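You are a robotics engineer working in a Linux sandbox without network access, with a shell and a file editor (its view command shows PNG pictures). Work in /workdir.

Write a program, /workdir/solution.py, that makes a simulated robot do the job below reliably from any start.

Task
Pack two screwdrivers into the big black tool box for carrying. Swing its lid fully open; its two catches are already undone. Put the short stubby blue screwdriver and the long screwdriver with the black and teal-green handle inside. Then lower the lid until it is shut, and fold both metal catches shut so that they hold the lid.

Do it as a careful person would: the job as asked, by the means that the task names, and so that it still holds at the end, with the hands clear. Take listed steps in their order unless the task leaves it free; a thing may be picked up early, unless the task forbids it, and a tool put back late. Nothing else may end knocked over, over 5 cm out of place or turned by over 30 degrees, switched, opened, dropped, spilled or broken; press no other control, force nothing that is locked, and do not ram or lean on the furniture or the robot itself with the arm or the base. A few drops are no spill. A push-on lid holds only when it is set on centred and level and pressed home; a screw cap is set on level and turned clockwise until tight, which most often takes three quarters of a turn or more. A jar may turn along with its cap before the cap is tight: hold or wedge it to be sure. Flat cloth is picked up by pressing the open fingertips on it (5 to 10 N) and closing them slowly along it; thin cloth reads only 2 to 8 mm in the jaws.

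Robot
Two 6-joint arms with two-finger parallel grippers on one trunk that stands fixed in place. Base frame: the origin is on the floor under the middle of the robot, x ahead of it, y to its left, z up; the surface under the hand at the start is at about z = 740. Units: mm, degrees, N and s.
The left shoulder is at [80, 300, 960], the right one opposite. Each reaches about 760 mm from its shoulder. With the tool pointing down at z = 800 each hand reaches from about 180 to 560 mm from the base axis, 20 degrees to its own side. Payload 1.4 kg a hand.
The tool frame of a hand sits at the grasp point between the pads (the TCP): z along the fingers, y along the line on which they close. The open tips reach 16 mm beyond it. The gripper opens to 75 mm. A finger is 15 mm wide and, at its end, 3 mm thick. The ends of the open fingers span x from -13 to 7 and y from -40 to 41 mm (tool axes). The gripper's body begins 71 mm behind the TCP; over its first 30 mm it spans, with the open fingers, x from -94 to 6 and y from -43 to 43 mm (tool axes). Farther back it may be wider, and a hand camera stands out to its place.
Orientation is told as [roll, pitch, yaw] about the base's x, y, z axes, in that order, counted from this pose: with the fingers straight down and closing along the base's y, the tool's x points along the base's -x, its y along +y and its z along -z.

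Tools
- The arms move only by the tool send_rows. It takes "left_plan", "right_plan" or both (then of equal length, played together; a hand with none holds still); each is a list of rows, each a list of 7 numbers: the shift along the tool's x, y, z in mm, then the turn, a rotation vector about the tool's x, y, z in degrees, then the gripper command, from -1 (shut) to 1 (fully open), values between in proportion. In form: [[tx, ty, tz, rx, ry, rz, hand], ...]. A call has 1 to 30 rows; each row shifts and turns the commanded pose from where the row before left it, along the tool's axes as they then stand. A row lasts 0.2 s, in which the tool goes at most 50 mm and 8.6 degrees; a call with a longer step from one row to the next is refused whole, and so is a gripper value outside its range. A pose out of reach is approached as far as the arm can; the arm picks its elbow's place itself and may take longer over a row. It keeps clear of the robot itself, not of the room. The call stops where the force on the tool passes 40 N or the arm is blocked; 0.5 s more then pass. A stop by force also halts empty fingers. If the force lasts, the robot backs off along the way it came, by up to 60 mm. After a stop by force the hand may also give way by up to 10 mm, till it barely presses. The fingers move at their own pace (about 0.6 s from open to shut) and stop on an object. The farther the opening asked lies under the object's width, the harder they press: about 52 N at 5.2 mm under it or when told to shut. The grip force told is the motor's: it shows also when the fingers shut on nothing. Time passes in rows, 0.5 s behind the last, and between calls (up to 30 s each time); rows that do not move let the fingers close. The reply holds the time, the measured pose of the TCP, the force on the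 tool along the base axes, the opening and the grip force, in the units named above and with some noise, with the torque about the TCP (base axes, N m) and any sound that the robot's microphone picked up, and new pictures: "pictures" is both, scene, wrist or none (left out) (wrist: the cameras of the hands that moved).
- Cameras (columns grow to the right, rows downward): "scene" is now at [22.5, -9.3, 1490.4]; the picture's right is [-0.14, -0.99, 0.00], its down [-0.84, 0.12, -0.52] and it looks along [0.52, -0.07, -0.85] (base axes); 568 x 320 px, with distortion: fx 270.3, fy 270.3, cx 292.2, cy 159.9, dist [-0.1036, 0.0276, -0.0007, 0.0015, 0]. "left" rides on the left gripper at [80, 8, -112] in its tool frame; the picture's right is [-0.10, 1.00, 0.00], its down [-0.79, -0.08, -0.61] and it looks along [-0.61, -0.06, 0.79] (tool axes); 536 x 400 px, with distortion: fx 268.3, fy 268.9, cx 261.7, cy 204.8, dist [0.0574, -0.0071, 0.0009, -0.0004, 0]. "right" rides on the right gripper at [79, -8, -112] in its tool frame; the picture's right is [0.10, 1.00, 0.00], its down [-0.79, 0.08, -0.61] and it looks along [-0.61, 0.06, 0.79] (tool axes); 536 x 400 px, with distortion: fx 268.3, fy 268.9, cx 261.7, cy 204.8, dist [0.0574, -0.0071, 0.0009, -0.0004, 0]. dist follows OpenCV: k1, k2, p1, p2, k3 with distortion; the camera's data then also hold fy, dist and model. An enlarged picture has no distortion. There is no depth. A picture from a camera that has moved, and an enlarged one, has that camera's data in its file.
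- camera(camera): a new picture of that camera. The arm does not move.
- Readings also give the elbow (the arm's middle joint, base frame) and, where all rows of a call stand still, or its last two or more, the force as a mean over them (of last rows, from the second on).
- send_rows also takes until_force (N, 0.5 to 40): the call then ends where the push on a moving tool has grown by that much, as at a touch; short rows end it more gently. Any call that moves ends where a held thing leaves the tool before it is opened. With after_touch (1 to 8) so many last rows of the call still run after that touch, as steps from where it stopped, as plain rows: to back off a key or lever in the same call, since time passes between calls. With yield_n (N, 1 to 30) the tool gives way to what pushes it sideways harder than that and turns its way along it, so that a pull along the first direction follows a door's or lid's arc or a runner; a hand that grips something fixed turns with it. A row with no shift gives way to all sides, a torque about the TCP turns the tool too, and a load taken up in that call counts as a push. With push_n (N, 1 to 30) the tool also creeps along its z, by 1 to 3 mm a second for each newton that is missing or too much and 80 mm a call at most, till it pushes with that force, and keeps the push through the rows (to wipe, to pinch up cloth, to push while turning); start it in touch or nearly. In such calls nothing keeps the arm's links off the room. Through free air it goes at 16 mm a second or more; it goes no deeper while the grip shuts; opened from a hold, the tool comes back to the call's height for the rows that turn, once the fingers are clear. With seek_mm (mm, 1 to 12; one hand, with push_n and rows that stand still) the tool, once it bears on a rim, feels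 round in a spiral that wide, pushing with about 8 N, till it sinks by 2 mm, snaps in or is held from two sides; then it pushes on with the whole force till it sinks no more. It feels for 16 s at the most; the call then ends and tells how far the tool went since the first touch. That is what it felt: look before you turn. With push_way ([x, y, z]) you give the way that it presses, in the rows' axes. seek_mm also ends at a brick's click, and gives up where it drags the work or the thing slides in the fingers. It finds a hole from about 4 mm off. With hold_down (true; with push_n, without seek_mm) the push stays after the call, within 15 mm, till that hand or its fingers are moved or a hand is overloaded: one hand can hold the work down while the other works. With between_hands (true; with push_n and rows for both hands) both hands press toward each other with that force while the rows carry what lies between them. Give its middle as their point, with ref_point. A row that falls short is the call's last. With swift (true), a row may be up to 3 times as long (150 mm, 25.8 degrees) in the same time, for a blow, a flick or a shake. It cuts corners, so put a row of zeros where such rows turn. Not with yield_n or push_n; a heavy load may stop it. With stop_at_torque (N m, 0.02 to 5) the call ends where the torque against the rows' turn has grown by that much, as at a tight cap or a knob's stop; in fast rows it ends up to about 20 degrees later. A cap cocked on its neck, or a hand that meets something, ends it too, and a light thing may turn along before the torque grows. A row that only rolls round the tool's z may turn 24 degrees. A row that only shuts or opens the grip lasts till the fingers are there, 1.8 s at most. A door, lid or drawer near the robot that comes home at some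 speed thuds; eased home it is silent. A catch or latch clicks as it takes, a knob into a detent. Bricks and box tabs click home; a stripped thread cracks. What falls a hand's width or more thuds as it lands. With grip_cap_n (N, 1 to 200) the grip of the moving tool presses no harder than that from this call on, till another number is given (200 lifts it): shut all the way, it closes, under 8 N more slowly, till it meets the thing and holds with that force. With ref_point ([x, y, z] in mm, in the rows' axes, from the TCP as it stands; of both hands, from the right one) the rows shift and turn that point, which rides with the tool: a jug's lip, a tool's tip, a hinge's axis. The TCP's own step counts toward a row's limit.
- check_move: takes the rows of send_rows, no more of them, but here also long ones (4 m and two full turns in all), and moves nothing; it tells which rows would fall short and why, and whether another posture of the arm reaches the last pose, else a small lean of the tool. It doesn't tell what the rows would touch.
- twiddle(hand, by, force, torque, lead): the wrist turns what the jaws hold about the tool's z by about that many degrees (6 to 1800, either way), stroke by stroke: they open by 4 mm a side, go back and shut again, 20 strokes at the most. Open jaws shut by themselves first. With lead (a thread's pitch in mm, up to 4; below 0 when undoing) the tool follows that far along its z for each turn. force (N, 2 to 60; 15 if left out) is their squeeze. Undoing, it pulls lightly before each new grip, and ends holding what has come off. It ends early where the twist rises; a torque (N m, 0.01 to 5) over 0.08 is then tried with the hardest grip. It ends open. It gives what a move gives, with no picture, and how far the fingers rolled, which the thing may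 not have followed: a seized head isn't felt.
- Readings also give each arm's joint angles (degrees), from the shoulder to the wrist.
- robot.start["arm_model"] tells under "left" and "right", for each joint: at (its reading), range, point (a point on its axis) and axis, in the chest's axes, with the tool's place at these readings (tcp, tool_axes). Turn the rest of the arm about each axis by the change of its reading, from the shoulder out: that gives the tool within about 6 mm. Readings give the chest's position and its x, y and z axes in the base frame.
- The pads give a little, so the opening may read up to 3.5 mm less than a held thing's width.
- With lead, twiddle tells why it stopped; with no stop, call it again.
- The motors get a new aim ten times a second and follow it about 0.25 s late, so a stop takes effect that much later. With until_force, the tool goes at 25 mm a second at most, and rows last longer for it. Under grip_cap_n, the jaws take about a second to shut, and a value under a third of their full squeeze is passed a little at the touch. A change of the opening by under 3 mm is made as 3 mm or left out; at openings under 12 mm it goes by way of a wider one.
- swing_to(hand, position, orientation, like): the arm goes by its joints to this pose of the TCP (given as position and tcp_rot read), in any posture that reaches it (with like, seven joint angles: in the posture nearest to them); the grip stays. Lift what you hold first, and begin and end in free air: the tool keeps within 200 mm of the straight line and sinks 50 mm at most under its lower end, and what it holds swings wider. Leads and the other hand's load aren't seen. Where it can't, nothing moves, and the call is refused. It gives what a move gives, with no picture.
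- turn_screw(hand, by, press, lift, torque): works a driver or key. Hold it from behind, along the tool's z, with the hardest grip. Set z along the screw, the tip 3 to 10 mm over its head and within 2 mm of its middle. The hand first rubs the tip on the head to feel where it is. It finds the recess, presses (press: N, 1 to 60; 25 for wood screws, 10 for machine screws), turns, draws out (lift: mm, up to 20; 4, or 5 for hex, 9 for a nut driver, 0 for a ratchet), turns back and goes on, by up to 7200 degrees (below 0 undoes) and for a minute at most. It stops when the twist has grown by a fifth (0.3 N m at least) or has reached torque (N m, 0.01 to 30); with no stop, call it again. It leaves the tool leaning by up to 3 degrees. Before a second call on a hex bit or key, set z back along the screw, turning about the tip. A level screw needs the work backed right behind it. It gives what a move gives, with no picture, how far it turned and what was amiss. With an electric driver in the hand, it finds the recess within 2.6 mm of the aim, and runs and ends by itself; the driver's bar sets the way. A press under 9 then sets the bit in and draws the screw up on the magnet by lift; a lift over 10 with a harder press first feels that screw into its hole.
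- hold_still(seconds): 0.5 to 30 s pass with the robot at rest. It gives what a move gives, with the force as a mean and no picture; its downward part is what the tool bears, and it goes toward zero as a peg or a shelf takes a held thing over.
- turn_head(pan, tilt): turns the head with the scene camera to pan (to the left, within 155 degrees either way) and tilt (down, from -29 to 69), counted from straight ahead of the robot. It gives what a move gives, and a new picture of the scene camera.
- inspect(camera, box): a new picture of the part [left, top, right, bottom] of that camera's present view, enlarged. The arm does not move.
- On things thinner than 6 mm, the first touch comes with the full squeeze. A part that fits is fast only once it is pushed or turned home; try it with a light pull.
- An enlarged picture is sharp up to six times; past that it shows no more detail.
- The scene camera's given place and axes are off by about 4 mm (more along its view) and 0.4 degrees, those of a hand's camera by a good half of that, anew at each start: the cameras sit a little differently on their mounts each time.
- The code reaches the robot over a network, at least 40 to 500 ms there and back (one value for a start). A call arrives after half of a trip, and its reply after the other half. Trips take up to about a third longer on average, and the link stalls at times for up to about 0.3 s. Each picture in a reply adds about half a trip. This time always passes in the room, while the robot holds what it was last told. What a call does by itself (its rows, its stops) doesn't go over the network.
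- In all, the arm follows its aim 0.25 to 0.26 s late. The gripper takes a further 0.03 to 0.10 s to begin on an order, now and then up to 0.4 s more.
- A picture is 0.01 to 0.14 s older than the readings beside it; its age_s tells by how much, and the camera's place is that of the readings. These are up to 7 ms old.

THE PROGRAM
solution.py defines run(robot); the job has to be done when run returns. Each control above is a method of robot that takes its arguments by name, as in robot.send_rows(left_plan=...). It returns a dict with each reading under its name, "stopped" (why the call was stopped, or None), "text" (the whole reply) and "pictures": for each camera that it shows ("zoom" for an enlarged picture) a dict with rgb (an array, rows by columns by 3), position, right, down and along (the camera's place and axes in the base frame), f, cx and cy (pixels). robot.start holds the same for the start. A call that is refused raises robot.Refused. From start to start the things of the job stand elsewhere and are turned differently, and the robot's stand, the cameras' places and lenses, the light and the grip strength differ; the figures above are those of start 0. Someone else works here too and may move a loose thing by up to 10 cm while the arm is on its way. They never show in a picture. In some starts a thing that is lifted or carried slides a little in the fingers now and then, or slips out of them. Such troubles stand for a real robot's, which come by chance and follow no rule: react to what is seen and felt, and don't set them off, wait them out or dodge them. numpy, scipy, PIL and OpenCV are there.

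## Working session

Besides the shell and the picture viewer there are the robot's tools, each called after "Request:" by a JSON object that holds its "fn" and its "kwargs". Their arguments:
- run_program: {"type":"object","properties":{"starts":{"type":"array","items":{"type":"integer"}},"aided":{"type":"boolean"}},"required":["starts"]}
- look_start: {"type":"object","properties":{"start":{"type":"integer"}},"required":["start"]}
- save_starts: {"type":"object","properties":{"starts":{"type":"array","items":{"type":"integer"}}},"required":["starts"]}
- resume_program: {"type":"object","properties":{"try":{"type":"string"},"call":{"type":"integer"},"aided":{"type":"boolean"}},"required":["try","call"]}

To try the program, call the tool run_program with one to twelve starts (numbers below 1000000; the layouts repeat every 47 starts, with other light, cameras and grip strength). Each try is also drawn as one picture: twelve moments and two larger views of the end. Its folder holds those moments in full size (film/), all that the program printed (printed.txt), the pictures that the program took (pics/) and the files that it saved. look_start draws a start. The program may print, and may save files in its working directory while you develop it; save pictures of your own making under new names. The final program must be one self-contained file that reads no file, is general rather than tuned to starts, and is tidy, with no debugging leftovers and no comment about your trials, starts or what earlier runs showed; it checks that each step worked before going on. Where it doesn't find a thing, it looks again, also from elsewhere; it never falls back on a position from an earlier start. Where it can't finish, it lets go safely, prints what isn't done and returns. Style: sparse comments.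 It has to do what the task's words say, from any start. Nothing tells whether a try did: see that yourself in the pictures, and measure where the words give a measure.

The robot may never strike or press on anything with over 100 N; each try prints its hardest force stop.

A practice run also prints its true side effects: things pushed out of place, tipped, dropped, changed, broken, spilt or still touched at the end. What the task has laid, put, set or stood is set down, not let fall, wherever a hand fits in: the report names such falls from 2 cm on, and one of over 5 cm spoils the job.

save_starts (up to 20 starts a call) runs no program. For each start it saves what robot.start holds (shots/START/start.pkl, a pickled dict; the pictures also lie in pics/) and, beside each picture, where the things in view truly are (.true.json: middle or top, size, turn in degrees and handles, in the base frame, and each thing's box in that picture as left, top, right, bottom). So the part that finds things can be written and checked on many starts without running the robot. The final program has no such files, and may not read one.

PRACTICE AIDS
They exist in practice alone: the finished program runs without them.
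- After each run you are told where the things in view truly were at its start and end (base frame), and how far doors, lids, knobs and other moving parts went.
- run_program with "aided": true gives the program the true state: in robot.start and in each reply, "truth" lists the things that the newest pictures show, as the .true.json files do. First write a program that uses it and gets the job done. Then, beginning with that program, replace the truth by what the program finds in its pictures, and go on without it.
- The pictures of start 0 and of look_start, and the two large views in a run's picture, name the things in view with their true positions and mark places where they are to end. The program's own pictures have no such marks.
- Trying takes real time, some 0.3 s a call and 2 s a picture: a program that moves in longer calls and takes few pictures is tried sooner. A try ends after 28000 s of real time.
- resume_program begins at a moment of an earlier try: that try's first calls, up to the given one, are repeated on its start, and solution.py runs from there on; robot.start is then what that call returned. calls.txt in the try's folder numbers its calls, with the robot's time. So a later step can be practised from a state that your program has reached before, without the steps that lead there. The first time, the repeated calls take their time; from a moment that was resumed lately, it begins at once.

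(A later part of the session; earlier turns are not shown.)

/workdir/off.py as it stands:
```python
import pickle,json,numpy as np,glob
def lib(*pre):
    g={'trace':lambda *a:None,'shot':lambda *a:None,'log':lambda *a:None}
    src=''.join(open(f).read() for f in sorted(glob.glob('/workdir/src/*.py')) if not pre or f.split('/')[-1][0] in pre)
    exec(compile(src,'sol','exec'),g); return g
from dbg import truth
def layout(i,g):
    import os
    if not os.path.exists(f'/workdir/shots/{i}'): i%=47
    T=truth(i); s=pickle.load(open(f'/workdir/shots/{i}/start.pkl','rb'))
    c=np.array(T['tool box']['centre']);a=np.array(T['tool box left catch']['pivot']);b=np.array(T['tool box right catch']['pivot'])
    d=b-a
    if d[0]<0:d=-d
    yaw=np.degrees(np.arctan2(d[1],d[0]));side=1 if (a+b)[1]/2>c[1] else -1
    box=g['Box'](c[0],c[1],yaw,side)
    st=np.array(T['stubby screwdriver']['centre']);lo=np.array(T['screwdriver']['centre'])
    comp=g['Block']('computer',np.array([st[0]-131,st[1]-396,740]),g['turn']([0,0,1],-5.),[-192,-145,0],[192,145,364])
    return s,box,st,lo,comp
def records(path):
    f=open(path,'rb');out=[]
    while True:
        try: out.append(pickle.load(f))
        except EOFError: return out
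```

```bash
cd /workdir; cat src/f_job.py; cat devtrace.py
```

```text
# ---------------------------------------------------------------- the job

NO_LOAD = np.zeros((0, 4))


class Job:
    def __init__(self, robot):
        self.robot = robot
        self.left, self.right = Arm(robot, "left"), Arm(robot, "right")
        self.eyes = Eyes(robot, (self.left, self.right))
        self.box = self.bound = self.grip = self.held = self.box_home = None
        self.catches = [Box.CATCH_OPEN] * 2
        self.drivers, self.bearable = {}, Pinch.STRAINED

    def survey(self):
        self.box = self.eyes.find_box()
        self.bound = self.eyes.right_bound(self.box)
        self.wall = Block("wall", np.zeros(3), np.eye(3), [230, -1000, 0], [1300, self.bound, 1130])
        self.front_arm, self.back_arm = (self.left, self.right)[::self.box.side]
        for kind in Stubby, Long:
            self.locate(kind)

    def look_at_box(self, lid=None):
        self.box = self.eyes.follow_box(self.box, lid)
        return self.box

    def locate(self, kind):
        """Finds a screwdriver with the head's camera, or else with the hand's from a row of places."""
        driver = self.eyes.find_driver(kind, self.box)
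        if not driver:
            for arm in self.left, self.right:
                self.park(arm)
            driver = self.eyes.find_driver(kind, self.look_at_box())
        views = [self.box.at([-70, 0, 270])] + [[x, y, 930] for y in (self.bound + 90, -110) for x in (380, 520)]
        for place in views:
            if driver:
                break
            with suppress(Trouble):
                self.travel(self.right, np.array(place, float), straddle(0, 10, 0))
                driver = self.eyes.sight_driver(self.right, kind, self.box)
        if not driver:
            raise Trouble(f"the {kind.NAME} is nowhere to be seen")
        self.drivers[kind] = driver
        return driver

    def travel(self, arm, p, R):
        other = self.left if arm is self.right else self.right
        balls = other.kin.balls(other.q, other.shape())[:-6]
        hand = Block("hand", np.zeros(3), np.eye(3), (balls[:, :3] - balls[:, 3:]).min(0),
                     (balls[:, :3] + balls[:, 3:]).max(0))
        arm.travel(p, R, self.box.blocks(self.catches) + [self.wall, slab(60), hand])
        arm.settle(p, R)

    def park(self, arm):
        place = np.array([340.0, 320 if arm is self.left else max(-290, self.bound + 75), 950.0])
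        if norm(place - arm.p) > 30:
            self.travel(arm, place, straddle(0, 15, 0))

    # ------------------------------------------------------------ lid

    def take_bar(self, farthest):
        arm = self.back_arm
        self.park(self.front_arm)
        self.grip = grip = BarGrip(arm.kin, farthest, [self.wall])
        log('grip', grip.cost, grip.values)  # DEV
        arm.set_opening(grip.OPENING, grip_cap_n=200)
        planned = self.box
        _, R, hover = grip.pose(planned, planned.lid)
        self.travel(arm, hover, R)
        box = self.look_at_box(planned.lid)
        if norm(box.origin - planned.origin) > 20 or abs(box.yaw - planned.yaw) > 6:
            raise Trouble("the box has been moved")
        p, R, hover = grip.pose(box, box.lid)
        self.eyes.picture(arm.side)  # DEV
        arm.line(p + 0.5 * (hover - p), R)
        arm.line(p, R, 6)
        arm.settle(p, R, 6, 1)
        arm.set_opening(0, grip_cap_n=12)
        if not self.holds_bar():
            self.leave_bar()
            raise Trouble("the hand missed the lid's bar")

    def holds_bar(self):
        return 9 < self.back_arm.width < 22

    def leave_bar(self):
        arm = self.back_arm
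        arm.play([(arm.p, arm.R)], step=3)
        arm.set_opening(self.grip.OPENING - 8, grip_cap_n=200)
        p, _, hover = self.grip.pose(self.box, self.box.lid)
        arm.line(arm.p + 1.2 * (hover - p))

    def swing_lid(self, goal):
        if abs(self.look_at_box().lid - goal) < 4:
            return
        self.take_bar(self.box)
        arm, box = self.back_arm, self.box
        offset = arm.p - self.grip.pose(box, box.lid)[0]
        log('offset', offset)  # DEV
        way = np.sign(goal - box.lid)
        angles = np.r_[np.arange(box.lid, goal - 12 * way, 2.5 * way), goal + way * np.arange(-12, 4, 0.6)]
        poses = [(p + offset, R) for p, R, _ in (self.grip.pose(box, lid) for lid in angles)]
        reached = 0
        for _ in range(3):
            with suppress(Trouble):
                arm.glide(poses[reached:], forces=[box.lifting_force(lid) for lid in angles[reached:]])
                reached = -1
                break
            reached = int(np.argmin([norm(p - arm.p) for p, _ in poses]))
            if not self.holds_bar():
                break
        self.box = box.with_lid(np.clip(angles[reached], 0, box.OPEN))
        self.leave_bar()
        if abs(self.look_at_box().lid - goal) > 4:
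            raise Trouble(f"the lid stands at {self.box.lid:.0f} degrees")

    def open_lid(self):
        for kind in self.drivers:
            self.make_room(kind)
        self.swing_lid(Box.OPEN)

    def slide_box(self, goal):
        """Draws the shut box by its bar along the table to this place."""
        self.take_bar(max(self.box, self.box.shifted(goal - self.box.origin), key=lambda box: box.x))
        arm, shift = self.back_arm, goal - self.box.origin
        steps = np.linspace(0, 1, 2 + int(norm(shift) / 5))
        try:
            arm.glide([(arm.p + t * shift, arm.R) for t in steps], forces=[5.5 * unit(shift)] * len(steps))
            self.box = self.box.shifted(shift)
        finally:
            self.leave_bar()
        self.park(arm)
        self.look_at_box(0.0)

    # ------------------------------------------------------------ screwdrivers

    def around(self, box, kind):
        """What stands in the way of handling this screwdriver."""
        return box.blocks() + [self.wall] + [d.block(8) for other, d in self.drivers.items() if other is not kind]

    def picks(self, driver, box):
        blocks = self.around(box, type(driver))
        picks = [Pick(self.right.kin, driver, tilt, grasp, blocks) for tilt in Pick.TILTS for grasp in driver.GRASPS]
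        return sorted(picks, key=lambda pick: pick.cost)

    def plan_put(self, driver, p, R):
        return Put(self.right.kin, self.box, type(driver), driver.hold(p, R), self.around(self.box, type(driver)))

    def plan_transfer(self, driver):
        best, least = None, np.inf
        for pick in self.picks(driver, self.box):
            if pick.cost < least:
                cost = pick.cost + self.plan_put(driver, *pick.pose(driver)[:2]).cost
                best, least = (pick, cost) if cost < least else (best, least)
        return best

    def make_room(self, kind):
        """Lays a screwdriver a little aside if the open lid would bar the way to it."""
        driver, opened = self.drivers[kind], self.box.with_lid(Box.OPEN)
        cramped = self.picks(driver, opened)[0].cost
        if self.box.holds(driver.origin) or cramped < Pick.CRAMPED:
            return
        shifts = [np.array([x, y, 0.0]) for x in range(-90, 31, 30) for y in range(-90, 91, 15)]
        free = [shift for shift in shifts if self.eyes.bare(driver.shifted(shift).footprint(), but=driver)]
        costs = [self.picks(driver.shifted(shift), opened)[0].cost + 0.05 * norm(shift) for shift in free]
        log('room', cramped, len(free), min(costs + [1e3]), free[int(np.argmin(costs))] if free else None)  # DEV
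        if not free or min(costs) > 0.7 * cramped:
            return
        goal = driver.origin + free[int(np.argmin(costs))]
        self.swing_lid(0.0)
        self.take(kind, lambda driver: self.picks(driver, self.box)[0])
        self.lay_aside(goal - self.held[0].origin)
        self.park(self.right)
        self.locate(kind)

    def take(self, kind, choose):
        """Picks a screwdriver off the table. Keeps its pose as the jaws shut, with the hand's."""
        arm, driver = self.right, self.drivers[kind]
        self.park(self.left)
        arm.set_opening(Pick.OPENING, grip_cap_n=200)
        for _ in range(4):
            pick = choose(driver)
            log('pick', kind.NAME, pick.cost, pick.tilt, pick.grasp, pick.values)  # DEV
            if pick.cost > Pick.HOPELESS:
                raise Trouble(f"the hand cannot get at the {kind.NAME}")
            _, R, hover = pick.pose(driver)
            self.travel(arm, hover, R)
            seen = self.eyes.sight_driver(arm, kind, self.box)
            if seen and norm(seen.origin - driver.origin) < 28 and seen.axes[:, 0] @ driver.axes[:, 0] > 0.97:
                break
            driver = self.drivers[kind] = seen or self.locate(kind)
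        else:
            raise Trouble(f"the {kind.NAME} is not where it was seen")
        p, R, hover = pick.pose(seen)
        near = p + 0.4 * (hover - p)
        arm.line(near, R)
        arm.settle(near, R, 3)
        arm.line(p - 6 * UP, R, 5)
        arm.set_opening(0)
        log('grasp miss', arm.p - p)  # DEV
        self.held = seen, arm.p, arm.R
        arm.load = kind.balls(arm.R.T @ (seen.origin - arm.p), arm.R.T @ seen.axes) + [0, 0, 0, 6]
        if not self.holding():
            arm.set_opening(Pick.OPENING)
        arm.line(hover + 10 * UP, R)
        self.check_hold(kind)

    def holding(self):
        if self.right.opening > 0 or not 20 < self.right.width < 42:
            self.held, self.right.load = None, NO_LOAD
        return self.held is not None

    def check_hold(self, kind):
        if not self.holding():
            raise Trouble(f"the {kind.NAME} is not in the hand")

    def set_down(self, kind, p, R, hover):
        arm = self.right
        near = p + 35 * unit(hover - p)
        arm.line(near, R)
        arm.line(p - 10 * UP, R, 5)
        log('put miss', arm.p - p)  # DEV
        self.check_hold(kind)
        if arm.p[2] > p[2] + 16:
            arm.line(hover, R)
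            raise Trouble(f"the {kind.NAME} does not get down to the ground")
        arm.set_opening(Put.OPENING)
        self.held, arm.load = None, NO_LOAD
        arm.line(hover, R)

    def lay_aside(self, shift):
        driver, p, R = self.held
        hover = p + shift + 70 * unit(UP - R[:, 2])
        self.travel(self.right, hover, R)
        self.set_down(type(driver), p + shift, R, hover)

    def pack(self, kind):
        if not self.holding():
            self.look_at_box()
            if self.box.holds(self.locate(kind).origin):
                return
            self.make_room(kind)
            self.swing_lid(Box.OPEN)
            self.take(kind, self.plan_transfer)
        planned = self.look_at_box(Box.OPEN)
        put = self.plan_put(*self.held)
        log('put', put.cost, put.values)  # DEV
        _, R, hover, _ = put.pose(planned)
        self.travel(self.right, hover, R)
        self.check_hold(kind)
        box = self.look_at_box(Box.OPEN)
        if norm(box.origin - planned.origin) > 15 or abs(box.yaw - planned.yaw) > 5:
            raise Trouble("the box has been moved")
        p, R, hover, _ = put.pose(box)
        self.set_down(kind, p, R, hover)
        self.drivers[kind] = self.eyes.sight_driver(self.right, kind, box) or self.locate(kind)
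        if not box.holds(self.drivers[kind].origin):
            raise Trouble(f"the {kind.NAME} is not in the box")

    # ------------------------------------------------------------ catches

    def plan_pinch(self, box, k):
        catches = [4.0 if i == k else angle for i, angle in enumerate(self.catches)]
        return Pinch(self.front_arm.kin, box, k, box.blocks(catches) + [self.wall, slab(45)])

    def draw_near(self, k):
        """Slides the box toward the robot as far as it takes to bring a catch within reach."""
        box, costs = self.box, {}
        for pull in range(0, 121, 20):
            strip = box.at([[-box.HALF_LENGTH - pull, across, 0] for across in range(-90, 91, 15)])
            if pull > 40 and not self.eyes.bare(strip):
                break
            costs[pull] = self.plan_pinch(box.shifted(-pull * box.along), k).cost
            if costs[pull] < self.bearable / 2:
                break
        log('pulls', costs)  # DEV
        if costs[0] > self.bearable and min(costs, key=costs.get):
            self.box_home = box.origin if self.box_home is None else self.box_home
            self.slide_box(box.origin - min(costs, key=costs.get) * box.along)

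    def fold_catch(self, k):
        arm = self.front_arm
        self.park(self.back_arm)
        self.look_at_box(0.0)
        self.draw_near(k)
        pinch = self.plan_pinch(self.box, k)
        log('pinch', k, pinch.cost, pinch.values)  # DEV
        arm.set_opening(0, grip_cap_n=200)
        planned, R, clicks = self.box, pinch.axes(self.box), arm.clicks
        self.travel(arm, pinch.fold(planned)[0], R)
        box = self.look_at_box(0.0)
        if norm(box.origin - planned.origin) > 20 or abs(box.yaw - planned.yaw) > 6:
            raise Trouble("the box has been moved")
        self.eyes.picture(arm.side)  # DEV
        way = [arm.p] + pinch.fold(box)
        arm.glide([(a + t * (b - a), R) for a, b in zip(way, way[1:]) for t in (0.33, 0.67, 1)])
        for lead, height in Pinch.EFFORTS:
            if arm.clicks > clicks:
                break
            self.squeeze(pinch, lead, height)
        if arm.clicks == clicks:
            self.bearable = Pinch.EASY
            raise Trouble("the catch does not click")
        self.catches[k] = 0.0

    def squeeze(self, pinch, lead, height):
        """Leans on the lid so that the fingertips grip, and shuts the jaws over its edge."""
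        arm, box = self.front_arm, self.box
        p, R, hover = pinch.pose(box)
        arm.line(hover, R)
        arm.set_opening(pinch.OPENING)
        arm.settle(hover, R)
        arm.line(p - 15 * UP, R, 6)
        log('tips', [box.local(arm.p + arm.R @ t).round() for t in pinch.tips(box, 75)])  # DEV
        self.eyes.picture(arm.side)  # DEV
        on_lid, on_catch = pinch.tips(box, pinch.OPENING - 20)
        give = arm.kin.give(arm.q, on_lid, -UP) + arm.kin.give(arm.q, on_catch, -0.42 * box.front)
        force = min(lead / norm(arm.kin.forward(arm.q + give)[0] - arm.p), 22.0)
        shares = [0.4, 0.6, 0.8] + [1] * 8 + [0.7, 0.4, 0.1]
        openings = np.interp(range(len(shares)), [3, 8], [pinch.OPENING, pinch.opening_at(box, height) - 2])
        arm.play([arm.kin.command(arm.q + share * force * give) for share in shares], 49, 8.5, list(openings))
        log('squeeze', lead, height, force, arm.clicks)  # DEV
        arm.line(hover, R)

    def restore_box(self):
        if self.box_home is not None and norm(self.look_at_box(0.0).origin - self.box_home) > 22:
            self.slide_box(self.box_home)
            if norm(self.box.origin - self.box_home) > 30:
                raise Trouble("the box is not back in its place")

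    # ------------------------------------------------------------ all in all

    def withdraw(self):
        for arm in self.left, self.right:
            self.park(arm)

    def persist(self, step, attempts=6):
        for _ in range(attempts):
            try:
                step()
                return True
            except (Trouble, self.robot.Refused) as trouble:
                print(f"Hitch: {trouble}.")
                log('TROUBLE', trouble)  # DEV
        return False

    def let_go(self):
        if self.box is None or self.bound is None:
            return
        if self.holding():
            self.persist(lambda: self.holding() and self.lay_aside(np.zeros(3)), 2)
        self.persist(self.withdraw, 2)


def run(robot):
    job = Job(robot)
    steps = [("finding the box and the screwdrivers", job.survey),
             ("opening the lid", job.open_lid),
             ("packing the stubby screwdriver", lambda: job.pack(Stubby)),
             ("packing the long screwdriver", lambda: job.pack(Long)),
             ("shutting the lid", lambda: job.swing_lid(0.0)),
             ("folding the near catch", lambda: job.fold_catch(0)),
             ("folding the far catch", lambda: job.fold_catch(1)),
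             ("leaving the box in its place", job.restore_box),
             ("drawing the hands back", job.withdraw)]
    for i, (_, step) in enumerate(steps):
        if not job.persist(step):
            job.let_go()
            print("Not done: " + "; ".join(name for name, _ in steps[i:]) + ".")
            return
    print("Both screwdrivers are in the box, its lid is shut and both catches have clicked.")


import pickle
np.set_printoptions(precision=1, suppress=True, linewidth=200)
LOG = open('log.txt', 'w', buffering=1); DATA = open('data.pkl', 'wb', buffering=0); SHOTS = open('shots.pkl', 'wb', buffering=0)
TRUTH = {}
def log(*a): print(*[round(float(x), 1) if isinstance(x, float) else x for x in a], file=LOG)
def tr(reply):
    TRUTH.update({t['name']: t for t in reply.get('truth', [])})
    return TRUTH
def trace(a, pose):
    r = a.reply; T = tr(r); s = ''
    if 'tool box' in T: s += f" box {T['tool box']['centre'][:2]} {T['tool box']['yaw']}"
    for n in ('tool box lid', 'tool box left catch', 'tool box right catch'):
        if n in T: s += f" {T[n]['now']}"
    for n in ('stubby screwdriver', 'screwdriver'):
        if n in T and a.side == 'right' and norm(T[n]['centre'] - a.p) < 150: s += f" {n[:4]}{np.round(T[n]['centre']).astype(int)}{T[n]['yaw']:.0f}/{T[n]['tilt']}"
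    skip = ('left_', 'right_', 'chest', 'head', 'time', 'right joints', 'left joints', 'stops so')
    extra = [l for l in r['text'].split('\n') if not l.startswith(skip)]
    DATA.write(pickle.dumps((a.side, pose[0], pose[1], {k: v for k, v in r.items() if k not in ('pictures',)})))
    log(f"  {a.side[0]} t{r['time_s']} p{np.round(a.p).astype(int)} lag{np.round(a.p-pose[0]).astype(int)} F{np.round(r[a.side+'_ft_force']).astype(int)} w{a.width}{s}", r['stopped'] or '', *extra)
def shot(what, reply, arms):
    SHOTS.write(pickle.dumps(dict(what=what, pics={k: {**p, 'rgb': cv2.imencode('.png', p['rgb'])[1]} for k, p in reply['pictures'].items()}, truth=dict(tr(reply)), q=[a.q for a in arms], width=[a.width for a in arms], p=[a.p for a in arms], R=[a.R for a in arms])))
def truebox(T):
    c = np.array(T['tool box']['centre']); a = np.array(T['tool box left catch']['pivot']); b = np.array(T['tool box right catch']['pivot'])
    d = (b - a) * np.sign((b - a)[0])
    return Box(c[0], c[1], np.degrees(np.arctan2(d[1], d[0])), 1 if (a + b)[1] / 2 > c[1] else -1, T['tool box lid']['now'])
def truedriver(T, kind):
    t = T['stubby screwdriver' if kind is Stubby else 'screwdriver']
    yaw = (t['yaw'] - 90 + 90) % 180 - 90
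    return kind(np.array(t['centre']) - (16 if kind is Stubby else 70) * heading(yaw), turn(UP, yaw))
```

```bash
cd /workdir; cat src/e_eyes.py; cat deveyes.py; cat t11.py
```

```text
# ---------------------------------------------------------------- seeing

class View:
    """A picture with its camera. The balls (x, y, z, radius) mark what the robot hides in it."""

    def __init__(self, picture, in_front=()):
        self.rgb = picture["rgb"].astype(np.float32)
        self.position = np.array(picture["position"], float)
        self.axes = np.array([picture[name] for name in ("right", "down", "along")], float).T
        self.focal = np.array([picture["f"], picture.get("fy", picture["f"])])
        self.centre = np.array([picture["cx"], picture["cy"]])
        self.dist = np.zeros(5) if picture.get("dist") is None else np.array(picture["dist"], float)
        self.open = np.ones(self.rgb.shape[:2], np.float32)
        for ball in in_front:
            depth = (ball[:3] - self.position) @ self.axes[:, 2]
            if depth > ball[3]:
                radius = int(self.focal[0] * ball[3] * norm(ball[:3] - self.position) / depth ** 2)
                cv2.circle(self.open, tuple(map(int, self.project(ball[:3]))), radius, 0, -1)

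    def project(self, points):
        d = (points - self.position) @ self.axes
        xy = d[..., :2] / np.maximum(d[..., 2:], 1)
        if self.dist.any():
            (k1, k2, p1, p2, _), r2 = self.dist, np.minimum((xy ** 2).sum(-1, keepdims=True), 6)
            xy = xy * (1 + k1 * r2 + k2 * r2 ** 2 + 2 * xy @ [[p2], [p1]]) + r2 * [p2, p1]
        return self.centre + self.focal * xy

    def on_plane(self, pixel, height):
        xy = cv2.undistortPoints(np.reshape((pixel - self.centre) / self.focal, (1, 1, 2)), np.eye(3), self.dist)
        ray = self.axes @ np.r_[xy.ravel(), 1]
        return self.position + ray * (height - self.position[2]) / min(ray[2], -0.05)

    def sample(self, layer, points):
        """The layer's values where the points appear; 0 outside the picture."""
        pixels = self.project(points).astype(np.float32).reshape(-1, points.shape[-2], 2)
        return cv2.remap(layer, pixels, None, cv2.INTER_LINEAR).reshape(points.shape[:-1] + layer.shape[2:])

    def smooth(self, width, near):
        """The colours, blurred over so many millimetres at the distance of a point."""
        return cv2.GaussianBlur(self.rgb, (0, 0), max(0.6, width * self.focal[0] / norm(near - self.position)))


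def glow(rgb):
    """Brightness on a logarithmic scale, with the warm colour of wood counting more than grey."""
    return np.log(np.maximum(2 * rgb[..., 0] - rgb[..., 2], rgb[..., 1]) + 12)


def tint(rgb):
    """A colour apart from its brightness: red and blue against green, on a logarithmic scale."""
    logs = np.log(rgb + 10)
    return logs[..., ::2] - logs[..., 1:2]


def hue_match(rgb, hue):
    """How strongly colours lean toward this tint, from 0 to 1."""
    way, tints = unit(hue), tint(rgb)
    aside = np.abs(tints @ [-way[1], way[0]])
    return np.clip((tints @ way - 1.2 * aside) / norm(hue), 0, 1).astype(np.float32)


def edge_strength(inner, outer):
    """Mean step from dark to bright across an outline, and the share of the outline in sight.

    The samples hold the glow first and the view's openness last."""
    seen = np.minimum(inner[..., -1], outer[..., -1]) > 0.99
    return (np.tanh(outer[..., 0] - inner[..., 0]) * seen).mean(-1), seen.mean(-1)


class TableMap:
    """Where a view shows the table's bare top, within a range of x and y."""
    CELL = 3.0

    def __init__(self, view, low, high):
        x, y = np.mgrid[low[0]:high[0]:self.CELL, low[1]:high[1]:self.CELL]
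        self.cells = np.dstack([x, y, np.full_like(x, TABLE)])
        rgb = view.sample(view.smooth(1.5, self.cells.mean((0, 1))), self.cells)
        seen = view.sample(view.open, self.cells) > 0.99
        warm = rgb[seen & (rgb[..., 0] > 1.2 * rgb[..., 2] + 10) & (rgb[..., 1] > 0.65 * rgb[..., 0])]
        if len(warm) < 100:
            raise Trouble("the table is not in view")
        self.wood = np.median(warm[warm[:, 1] >= np.median(warm[:, 1])], 0)
        self.bare = cv2.morphologyEx(np.uint8(seen & self.like_wood(rgb)), cv2.MORPH_OPEN, np.ones((5, 5))) > 0

    def like_wood(self, rgb):
        red, blue = np.moveaxis(tint(rgb) - tint(self.wood), -1, 0)
        return (np.abs(red) < 0.2) & (blue < 0.12) & (blue > -0.3) & (rgb[..., 1] > 0.5 * self.wood[1])

    def forget(self, points, radius):
        self.bare |= np.linalg.norm(self.cells[..., None, :2] - points[:, :2], axis=-1).min(-1) < radius

    def is_bare(self, points, margin):
        taken = self.cells[~self.bare][:, None, :2]
        return bool((np.linalg.norm(taken - points[:, :2], axis=-1) > margin).all())


def cuboid_edges(low, high, upright, top, bottom):
    """Samples along a cuboid's rounded edges: centre of the rounding, the two faces' normals, its radius."""
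    rows, ends = [], np.array([low, high], float)
    for a, b, c in (0, 1, 2), (1, 2, 0), (2, 0, 1):
        for i, j in np.ndindex(2, 2):
            normals = np.eye(3)[[b, c]] * [[2 * i - 1], [2 * j - 1]]
            radius = upright if a == 2 else top if normals[:, 2].sum() > 0 else bottom
            for place in np.linspace(low[a] + 12, high[a] - 12, 2 + int((high[a] - low[a]) / 13)):
                point = np.zeros(3)
                point[[a, b, c]] = place, ends[i, b], ends[j, c]
                rows.append(np.r_[point - radius * normals.sum(0), normals.ravel(), radius])
    return np.array(rows)


def box_outline(view, box):
    """Points of the box's outline in this view with their outward normals, and which belong to the lid."""
    a, b = box.HALF_LENGTH, box.HALF_WIDTH
    parts = [(cuboid_edges([-a, -b, 0], [a, b, box.RIM], 14, 1, 10), box.origin, box.axes),
             (cuboid_edges([-a, -b, box.RIM], [a, b, box.TOP], 14, 8, 1), *box.hinged(box.HINGE, box.lid))]
    found = []
    for k, (edges, origin, axes) in enumerate(parts):
        points, one, other = origin + edges[:, :3] @ axes.T, edges[:, 3:6] @ axes.T, edges[:, 6:9] @ axes.T
        ray = points - view.position
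        first, second = ((face * ray).sum(1, keepdims=True) for face in (one, other))
        normals = unit(np.abs(second) * one + np.abs(first) * other)
        points = points + edges[:, 9:] * normals
        beside = points + 6 * normals + np.linspace(-450, 450, 91)[:, None, None] * unit(ray)
        covered = np.min([block.distance(beside) for block in box.solids()], (0, 1)) < 0
        found.append(np.c_[points, normals, np.full(len(points), k)][((first * second)[:, 0] < 0) & ~covered])
    found = np.concatenate(found)
    return found[:, :3], found[:, 3:6], found[:, 6] > 0


def fit_box(view, box, shift, yaw, lid, width, samples=400):
    """Moves the box within these bounds until its outline, blurred so wide, parts dark from bright."""
    points, normals, on_lid = box_outline(view, box)
    pairs = box.local(points + np.multiply.outer([-width, width], normals)) - box.HINGE
    layer = np.dstack([glow(view.smooth(width / 2, box.origin)), view.open])

    def cost(x, y, turned, swung):
        local = np.where(on_lid[:, None], pairs @ turn([-1, 0, 0], swung)[:, None], pairs) + box.HINGE
        places = local @ (box.axes.T @ turn(UP, -turned))[:, None] + (box.origin + np.c_[x, y, 0 * x])[:, None, None]
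        strength, seen = edge_strength(*np.moveaxis(view.sample(layer, places), 1, 0))
        return -strength / (0.75 * seen + 0.25)

    swing = max(-lid, -box.lid), min(lid, box.OPEN - box.lid)
    (x, y, turned, swung), least = search(cost, (-shift, shift), (-shift, shift), (-yaw, yaw), swing,
                                          samples=samples, rounds=5)
    return Box(box.x + x, box.y + y, box.yaw + turned, box.side, box.lid + swung), -least


def catches_seen(view, box, table):
    """How clearly the open catches and the lid's lip show on the side where this box has them."""
    rim = [((side * 20, 104, height), (side, 0, 0)) for side in (-1, 1) for height in range(115, 146, 5)]
    rim += [((place, 104, 148), (0, 0, 1)) for place in range(-15, 16, 5)]
    lip = [((place, 121, 130), (0, 1, 0)) for place in range(-35, 36, 5)]
    origin, axes = box.hinged(box.CATCH_PIVOT, -box.CATCH_OPEN)
    parts = [(rim, origin + place * box.along, axes) for place in box.CATCHES] + [(lip, box.origin, box.axes)]
    rgb, score = view.smooth(1.2, box.origin), 0.0
    for edge, origin, axes in parts:
        points, normals = np.moveaxis(np.array(edge, float), 1, 0)
        pairs = origin + (points + np.multiply.outer([-5, 5], normals)) @ axes.T
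        sight = pairs[0] + np.linspace(0, 0.25, 40)[:, None, None] * (view.position - pairs[0])
        seen = np.min([block.distance(sight) for block in box.solids()], (0, 1)) > 0
        inner, outer = view.sample(rgb, pairs)
        step = np.tanh(np.linalg.norm(np.log((outer + 12) / (inner + 12)), axis=1) / 0.4)
        score += (step - 0.4 - table.like_wood(inner))[seen].sum() / len(points)
    return score


def handle_outline(kind, origin, way, eye):
    """Points of a handle's outline as seen from the eye, with their outward normals. Works on stacks."""
    place, radius = np.array(kind.PROFILE, float).T
    sides, ends = np.linspace(place[0], place[-1], 7 + int(np.ptp(place) / 14)), np.arange(30, 151, 20)
    along = np.r_[sides, sides, [place[0]] * len(ends), [place[-1]] * len(ends)]
    around = np.radians(np.r_[0 * sides, 0 * sides + 180, -ends, ends])[:, None]
    centres = origin[:, None] + along[:, None] * way[:, None]
    ray = unit(centres - eye)
    across = unit(np.cross(way[:, None], ray))
    normals = np.cos(around) * across + np.sin(around) * np.cross(ray, across)
    radial = unit(normals - (normals @ way[:, :, None]) * way[:, None])
    return centres + (np.interp(along, place, radius)[:, None] - 5) * radial + 5 * normals, normals


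def fit_driver(view, driver, shift, rise, yaw, width):
    """Moves a screwdriver within these bounds onto its image. Also rates its outline, colour and shaft."""
    kind, rgb = type(driver), view.smooth(width / 2, driver.origin)
    layer = np.dstack([glow(rgb), hue_match(rgb, kind.HUE), view.open])
    logs = np.log(view.smooth(width / 3, driver.origin) + 12)

    def rate(x, y, z, turned):
        origin, way = driver.origin + np.c_[x, y, z], heading(driver.yaw + turned)
        points, normals = handle_outline(kind, origin, way, view.position)
        inner, outer, beyond = (view.sample(layer, points + step * normals) for step in (-width, width, 9))
        strength, seen = edge_strength(inner, outer)
        across = unit(np.cross(way, origin - view.position))[:, None]
        band, shaft = (origin[:, None] + np.linspace(*span, 6)[:, None] * way[:, None]
                       for span in (kind.BAND, kind.SHAFT))
        colour = np.mean([view.sample(layer, band + 5 * UP + side * across)[..., 1] for side in (-7, 0, 7)], (0, 2))
        left, middle, right = (view.sample(logs, shaft + side * across) for side in (-7, 0, 7))
        steps = np.linalg.norm([middle - left, middle - right, left - right], axis=-1)
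        ridge = np.tanh((steps[:2].min(0) - steps[2] / 2) / 0.3).mean(1)
        return np.array([strength / (0.7 * seen + 0.3), colour - 2 * beyond[..., 1].mean(1), ridge])

    values, _ = search(lambda *values: -np.dot([1, 0.5, 0.15], rate(*values)), (-shift, shift), (-shift, shift),
                       (-rise, rise), (-yaw, yaw), samples=300, rounds=6)
    return kind(driver.origin + values[:3], turn(UP, driver.yaw + values[3])), rate(*values[:, None])[:, 0]


def coloured_spots(view, kind, near):
    """Places on the table where the view shows a patch of the screwdriver's colour, the strongest first."""
    match = hue_match(view.smooth(3, near), kind.HUE) * view.open
    spots = []
    for level in 0.6, 0.25:
        count, labels, stats, centres = cv2.connectedComponentsWithStats(np.uint8(match > level))
        found = []
        for k in range(1, count):
            spot = view.on_plane(centres[k], TABLE + kind.RADIUS + 6) - 6 * UP
            area = stats[k, cv2.CC_STAT_AREA] * (norm(spot - view.position) / view.focal[0]) ** 2
            if 120 < area < 3500 and 150 < spot[0] < 950 and all(norm(spot - other) > 25 for other in spots):
                found.append((min(area, 900) * match[labels == k].mean(), spot))
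        spots += [spot for _, spot in sorted(found, key=lambda entry: -entry[0])[:4]]
    return spots


def best_driver(view, kind, box, last, rise):
    """The screwdriver in this view, or None. Where it was last seen, a fainter likeness will do."""
    best, most = None, 0.0
    for spot in coloured_spots(view, kind, last.origin if last else box.origin):
        guesses = [kind(spot - np.mean(kind.BAND) * heading(yaw), turn(UP, yaw)) for yaw in range(0, 360, 60)]
        fits = [fit_driver(view, guess, 8 + 0.4 * np.mean(kind.BAND), rise, 35, 4) for guess in guesses]
        for driver, _ in sorted(fits, key=lambda fit: -np.dot([1, 0.5, 0.15], fit[1]))[:2]:
            driver, (outline, colour, shaft) = fit_driver(view, driver, 6, rise / 2, 8, 2)
            stayed = bool(last) and norm(driver.origin - last.origin) < 40
            boxed = box.lid > 90 and box.holds(driver.origin)
            likeness = outline + 0.15 * shaft + 0.2 * stayed + 0.6 * boxed - kind.LIKENESS
            likeness += 0.1 * (driver.axes[:, 0] @ last.axes[:, 0] if last else 0)
            log('   fit', kind.NAME[:4], driver.origin, driver.yaw, *(round(100 * v) for v in (outline, colour, shaft, likeness)))  # DEV
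            if colour > (0.2 if stayed and not boxed else 0.4) and likeness > most:
                best, most = driver, likeness
    return best


class Eyes:
    HEAD = [(0, 52), (-15, 48), (15, 48), (0, 42)]
    SURE = 0.3

    def __init__(self, robot, arms):
        self.robot, self.arms, self.looks, self.wide = robot, arms, 0, None

    def scene(self, reply, name):
        shot(name, reply, self.arms)  # DEV
        balls = np.concatenate([arm.kin.balls(arm.q, arm.shape()) for arm in self.arms])
        return View(reply["pictures"][name], balls + [0, 0, 0, 12])

    def wrist(self, arm):
        reply = self.robot.camera(camera=arm.side)
        shot(arm.side, reply, self.arms)  # DEV
        return View(reply["pictures"][arm.side])

    def turn_head(self):
        pan, tilt = self.HEAD[self.looks % len(self.HEAD)]
        self.looks += 1
        self.wide = self.scene(self.robot.turn_head(pan=pan, tilt=tilt), "scene")

    def zoom(self, points):
        pixels, size = self.wide.project(np.array(points, float)), np.array(self.wide.rgb.shape[1::-1])
        low, high = np.clip(pixels.min(0), 0, size - 40), np.clip(pixels.max(0), 40, size)
        return self.scene(self.robot.inspect(camera="scene", box=[int(v) for v in (*low, *high)]), "zoom")

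    def zoom_table(self, low, high):
        return self.zoom([[x, y, TABLE] for x in (low[0], high[0]) for y in (low[1], high[1])])

    def zoom_box(self, box, margin, height):
        return self.zoom(box.at([[along * (box.HALF_LENGTH + margin), across * (150 + margin), up]
                                 for along in (-1, 1) for across in (-1, 1) for up in (0, height)]))

    def map_table(self, low, high):
        return TableMap(self.zoom_table(low, high), low, high)

    def right_bound(self, arm):
        """The y up to which the table is free of tall things, as the hand's camera sees it from above."""
        table = TableMap(self.wrist(arm), arm.p[:2] + [20, -300], arm.p[:2] + [140, 120])
        reached = table.cells[0, table.bare.mean(0) > 0.3, 1]
        return min([*(reached + 32), arm.p[1] - 30])

    def find_box(self):
        self.turn_head()
        box = fit_box(self.wide, Box(600, 50, 0, 1), 250, 30, 0, 18, 15000)[0]
        box = fit_box(self.wide, box, 30, 6, 0, 8)[0]
        view = self.zoom_box(box, 15, box.TOP)
        box, score = fit_box(view, fit_box(view, box, 12, 3, 0, 5)[0], 5, 1, 0, 2.5)
        table = TableMap(view, box.origin - 300, box.origin + 300)
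        sides = [Box(box.x, box.y, box.yaw, side) for side in (1, -1)]
        left, right = (max(catches_seen(view, box.shifted(slip * box.along), table) for slip in (-6, -3, 0, 3))
                       for box in sides)
        log('box', box.origin, box.yaw, score * 100, left * 100, right * 100)  # DEV
        if score < self.SURE or abs(left - right) < 0.4 / self.looks:
            raise Trouble("the box and its catches cannot be made out")
        return sides[int(right > left)]

    def follow_box(self, box, lids=None):
        """Where the box stands now. Its lid is at one of the given angles, or else at any."""
        view = self.zoom_box(box, 50, box.TOP if lids == [0] else 330)
        fits = []
        for lid in lids or {0.0, 35.0, 70.0, box.OPEN, box.lid}:
            play = 0 if lids else 18
            guesses = [box.with_lid(lid)]
            if lids or lid in (0, box.OPEN):
                guesses.append(fit_box(view, guesses[0], 130, 20, 0, 16, 3000)[0])
            fits += [fit_box(view, fit_box(view, guess, 22, 5, play, 7)[0], 7, 1.5, play / 4, 2.5) for guess in guesses]
        box, score = max(fits, key=lambda fit: fit[1] - 0.0005 * norm(fit[0].origin - box.origin))
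        if 0 < box.lid < 10:
            box = fit_box(view, box.with_lid(0.0), 10, 2, 0, 2.5)[0]
        log('   seen box', box.origin[:2], box.yaw, box.lid, round(100 * score), sorted([round(100 * s) for _, s in fits]))  # DEV
        return box if score > self.SURE else None

    def find_driver(self, kind, box, last):
        for right, left in (box.y - 480, box.y - 60), (box.y - 130, box.y + 400):
            driver = best_driver(self.zoom_table((box.x - 330, right), (box.x + 170, left)), kind, box, last, 0)
            if driver:
                return driver
        return None

    def sight_driver(self, arm, kind, box, last):
        return best_driver(self.wrist(arm), kind, box, last, 20)


class Eyes:
    def __init__(self, robot, arms):
        self.robot, self.arms = robot, arms
    def picture(self, camera):
        r = self.robot.camera(camera=camera); shot(camera, r, self.arms)
    def zoom(self, what, points):
        p = self.wide
        d = np.array(points, float) - p['position']; z = d @ p['along']
        u, v = p['cx'] + p['f'] * (d @ p['right']) / z, p['cy'] + p['f'] * (d @ p['down']) / z
        r = self.robot.inspect(camera='scene', box=[int(max(u.min(), 0)), int(max(v.min(), 0)), int(min(u.max(), 568)), int(min(v.max(), 320))])
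        shot(what, r, self.arms)
    def find_box(self):
        r = self.robot.turn_head(pan=0, tilt=52); shot('wide', r, self.arms); self.wide = r['pictures']['scene']
        self.st = TRUTH['stubby screwdriver']['centre']
        return truebox(TRUTH)
    def bare(self, points, but=None):
        return but is None or abs(np.mean(points, 0)[1] - but.origin[1] + 38) < 10
    def right_bound(self, box):
        return self.st[1] - 242
    def follow_box(self, box, lid=None):
        self.zoom('box', box.at([[u, f, h] for u in (-225, 225) for f in (-220, 170) for h in (0, 340 if lid != 0 else 190)]))
        return truebox(TRUTH)
    def find_driver(self, kind, box):
        self.zoom('drivers', [[x, y, TABLE] for x in (250, 800) for y in (-420, 40)])
        return truedriver(TRUTH, kind)
    def sight_driver(self, arm, kind, box):
        r = self.robot.camera(camera=arm.side); shot('sight ' + kind.NAME, r, self.arms)
        return truedriver(TRUTH, kind)
from off import *
import time
g=lib('a','b','c','d'); globals().update(g)
np.set_printoptions(precision=0,suppress=True,linewidth=200)
def rest(kin, box, wall):
    blocks=[b for lid in (0,55,box.OPEN) for b in box.with_lid(lid).blocks()]
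    def pose(x,out,tilt): return np.stack([x,kin.base[1]+np.sign(kin.base[1])*out,np.full_like(x,950.)],-1), straddle(0,tilt,0)
    def cost(x,out,tilt):
        q,room=kin.inverse(*pose(x,out,tilt)); balls=kin.balls(q,hand_balls(75))
        return shortfall(room,15)+shortfall(gaps(balls,blocks),70)+shortfall(gaps(balls,[wall]),30)+0.01*abs(x-300)+0.02*abs(out-20)+0.01*abs(tilt-10)
    v,c=search(cost,(210,340),(-70,110),(-15,20),samples=300,rounds=4)
    p,R=pose(*v); q,room=kin.inverse(p,R); balls=kin.balls(q,hand_balls(75))
    return p,v[2],room,gaps(balls,blocks),gaps(balls,[wall])
for i in range(47):
    s,box,st,lo,comp=layout(i,g); T=truth(i)
    wall = Block("wall", np.zeros(3), np.eye(3), [230, -1000, 0], [1300, st[1]-242, 1130])
    out=f"{i} box {box.x:.0f},{box.y:.0f},{box.yaw:.0f},{box.side}"
    t=time.time()
    for side in ('left','right'):
        p,*r=rest(Kinematics(s,side),box,wall); out+=f" | {p} {np.array(r)}"
    if box.x<560 or i<5: print(out,round(time.time()-t,2))
```

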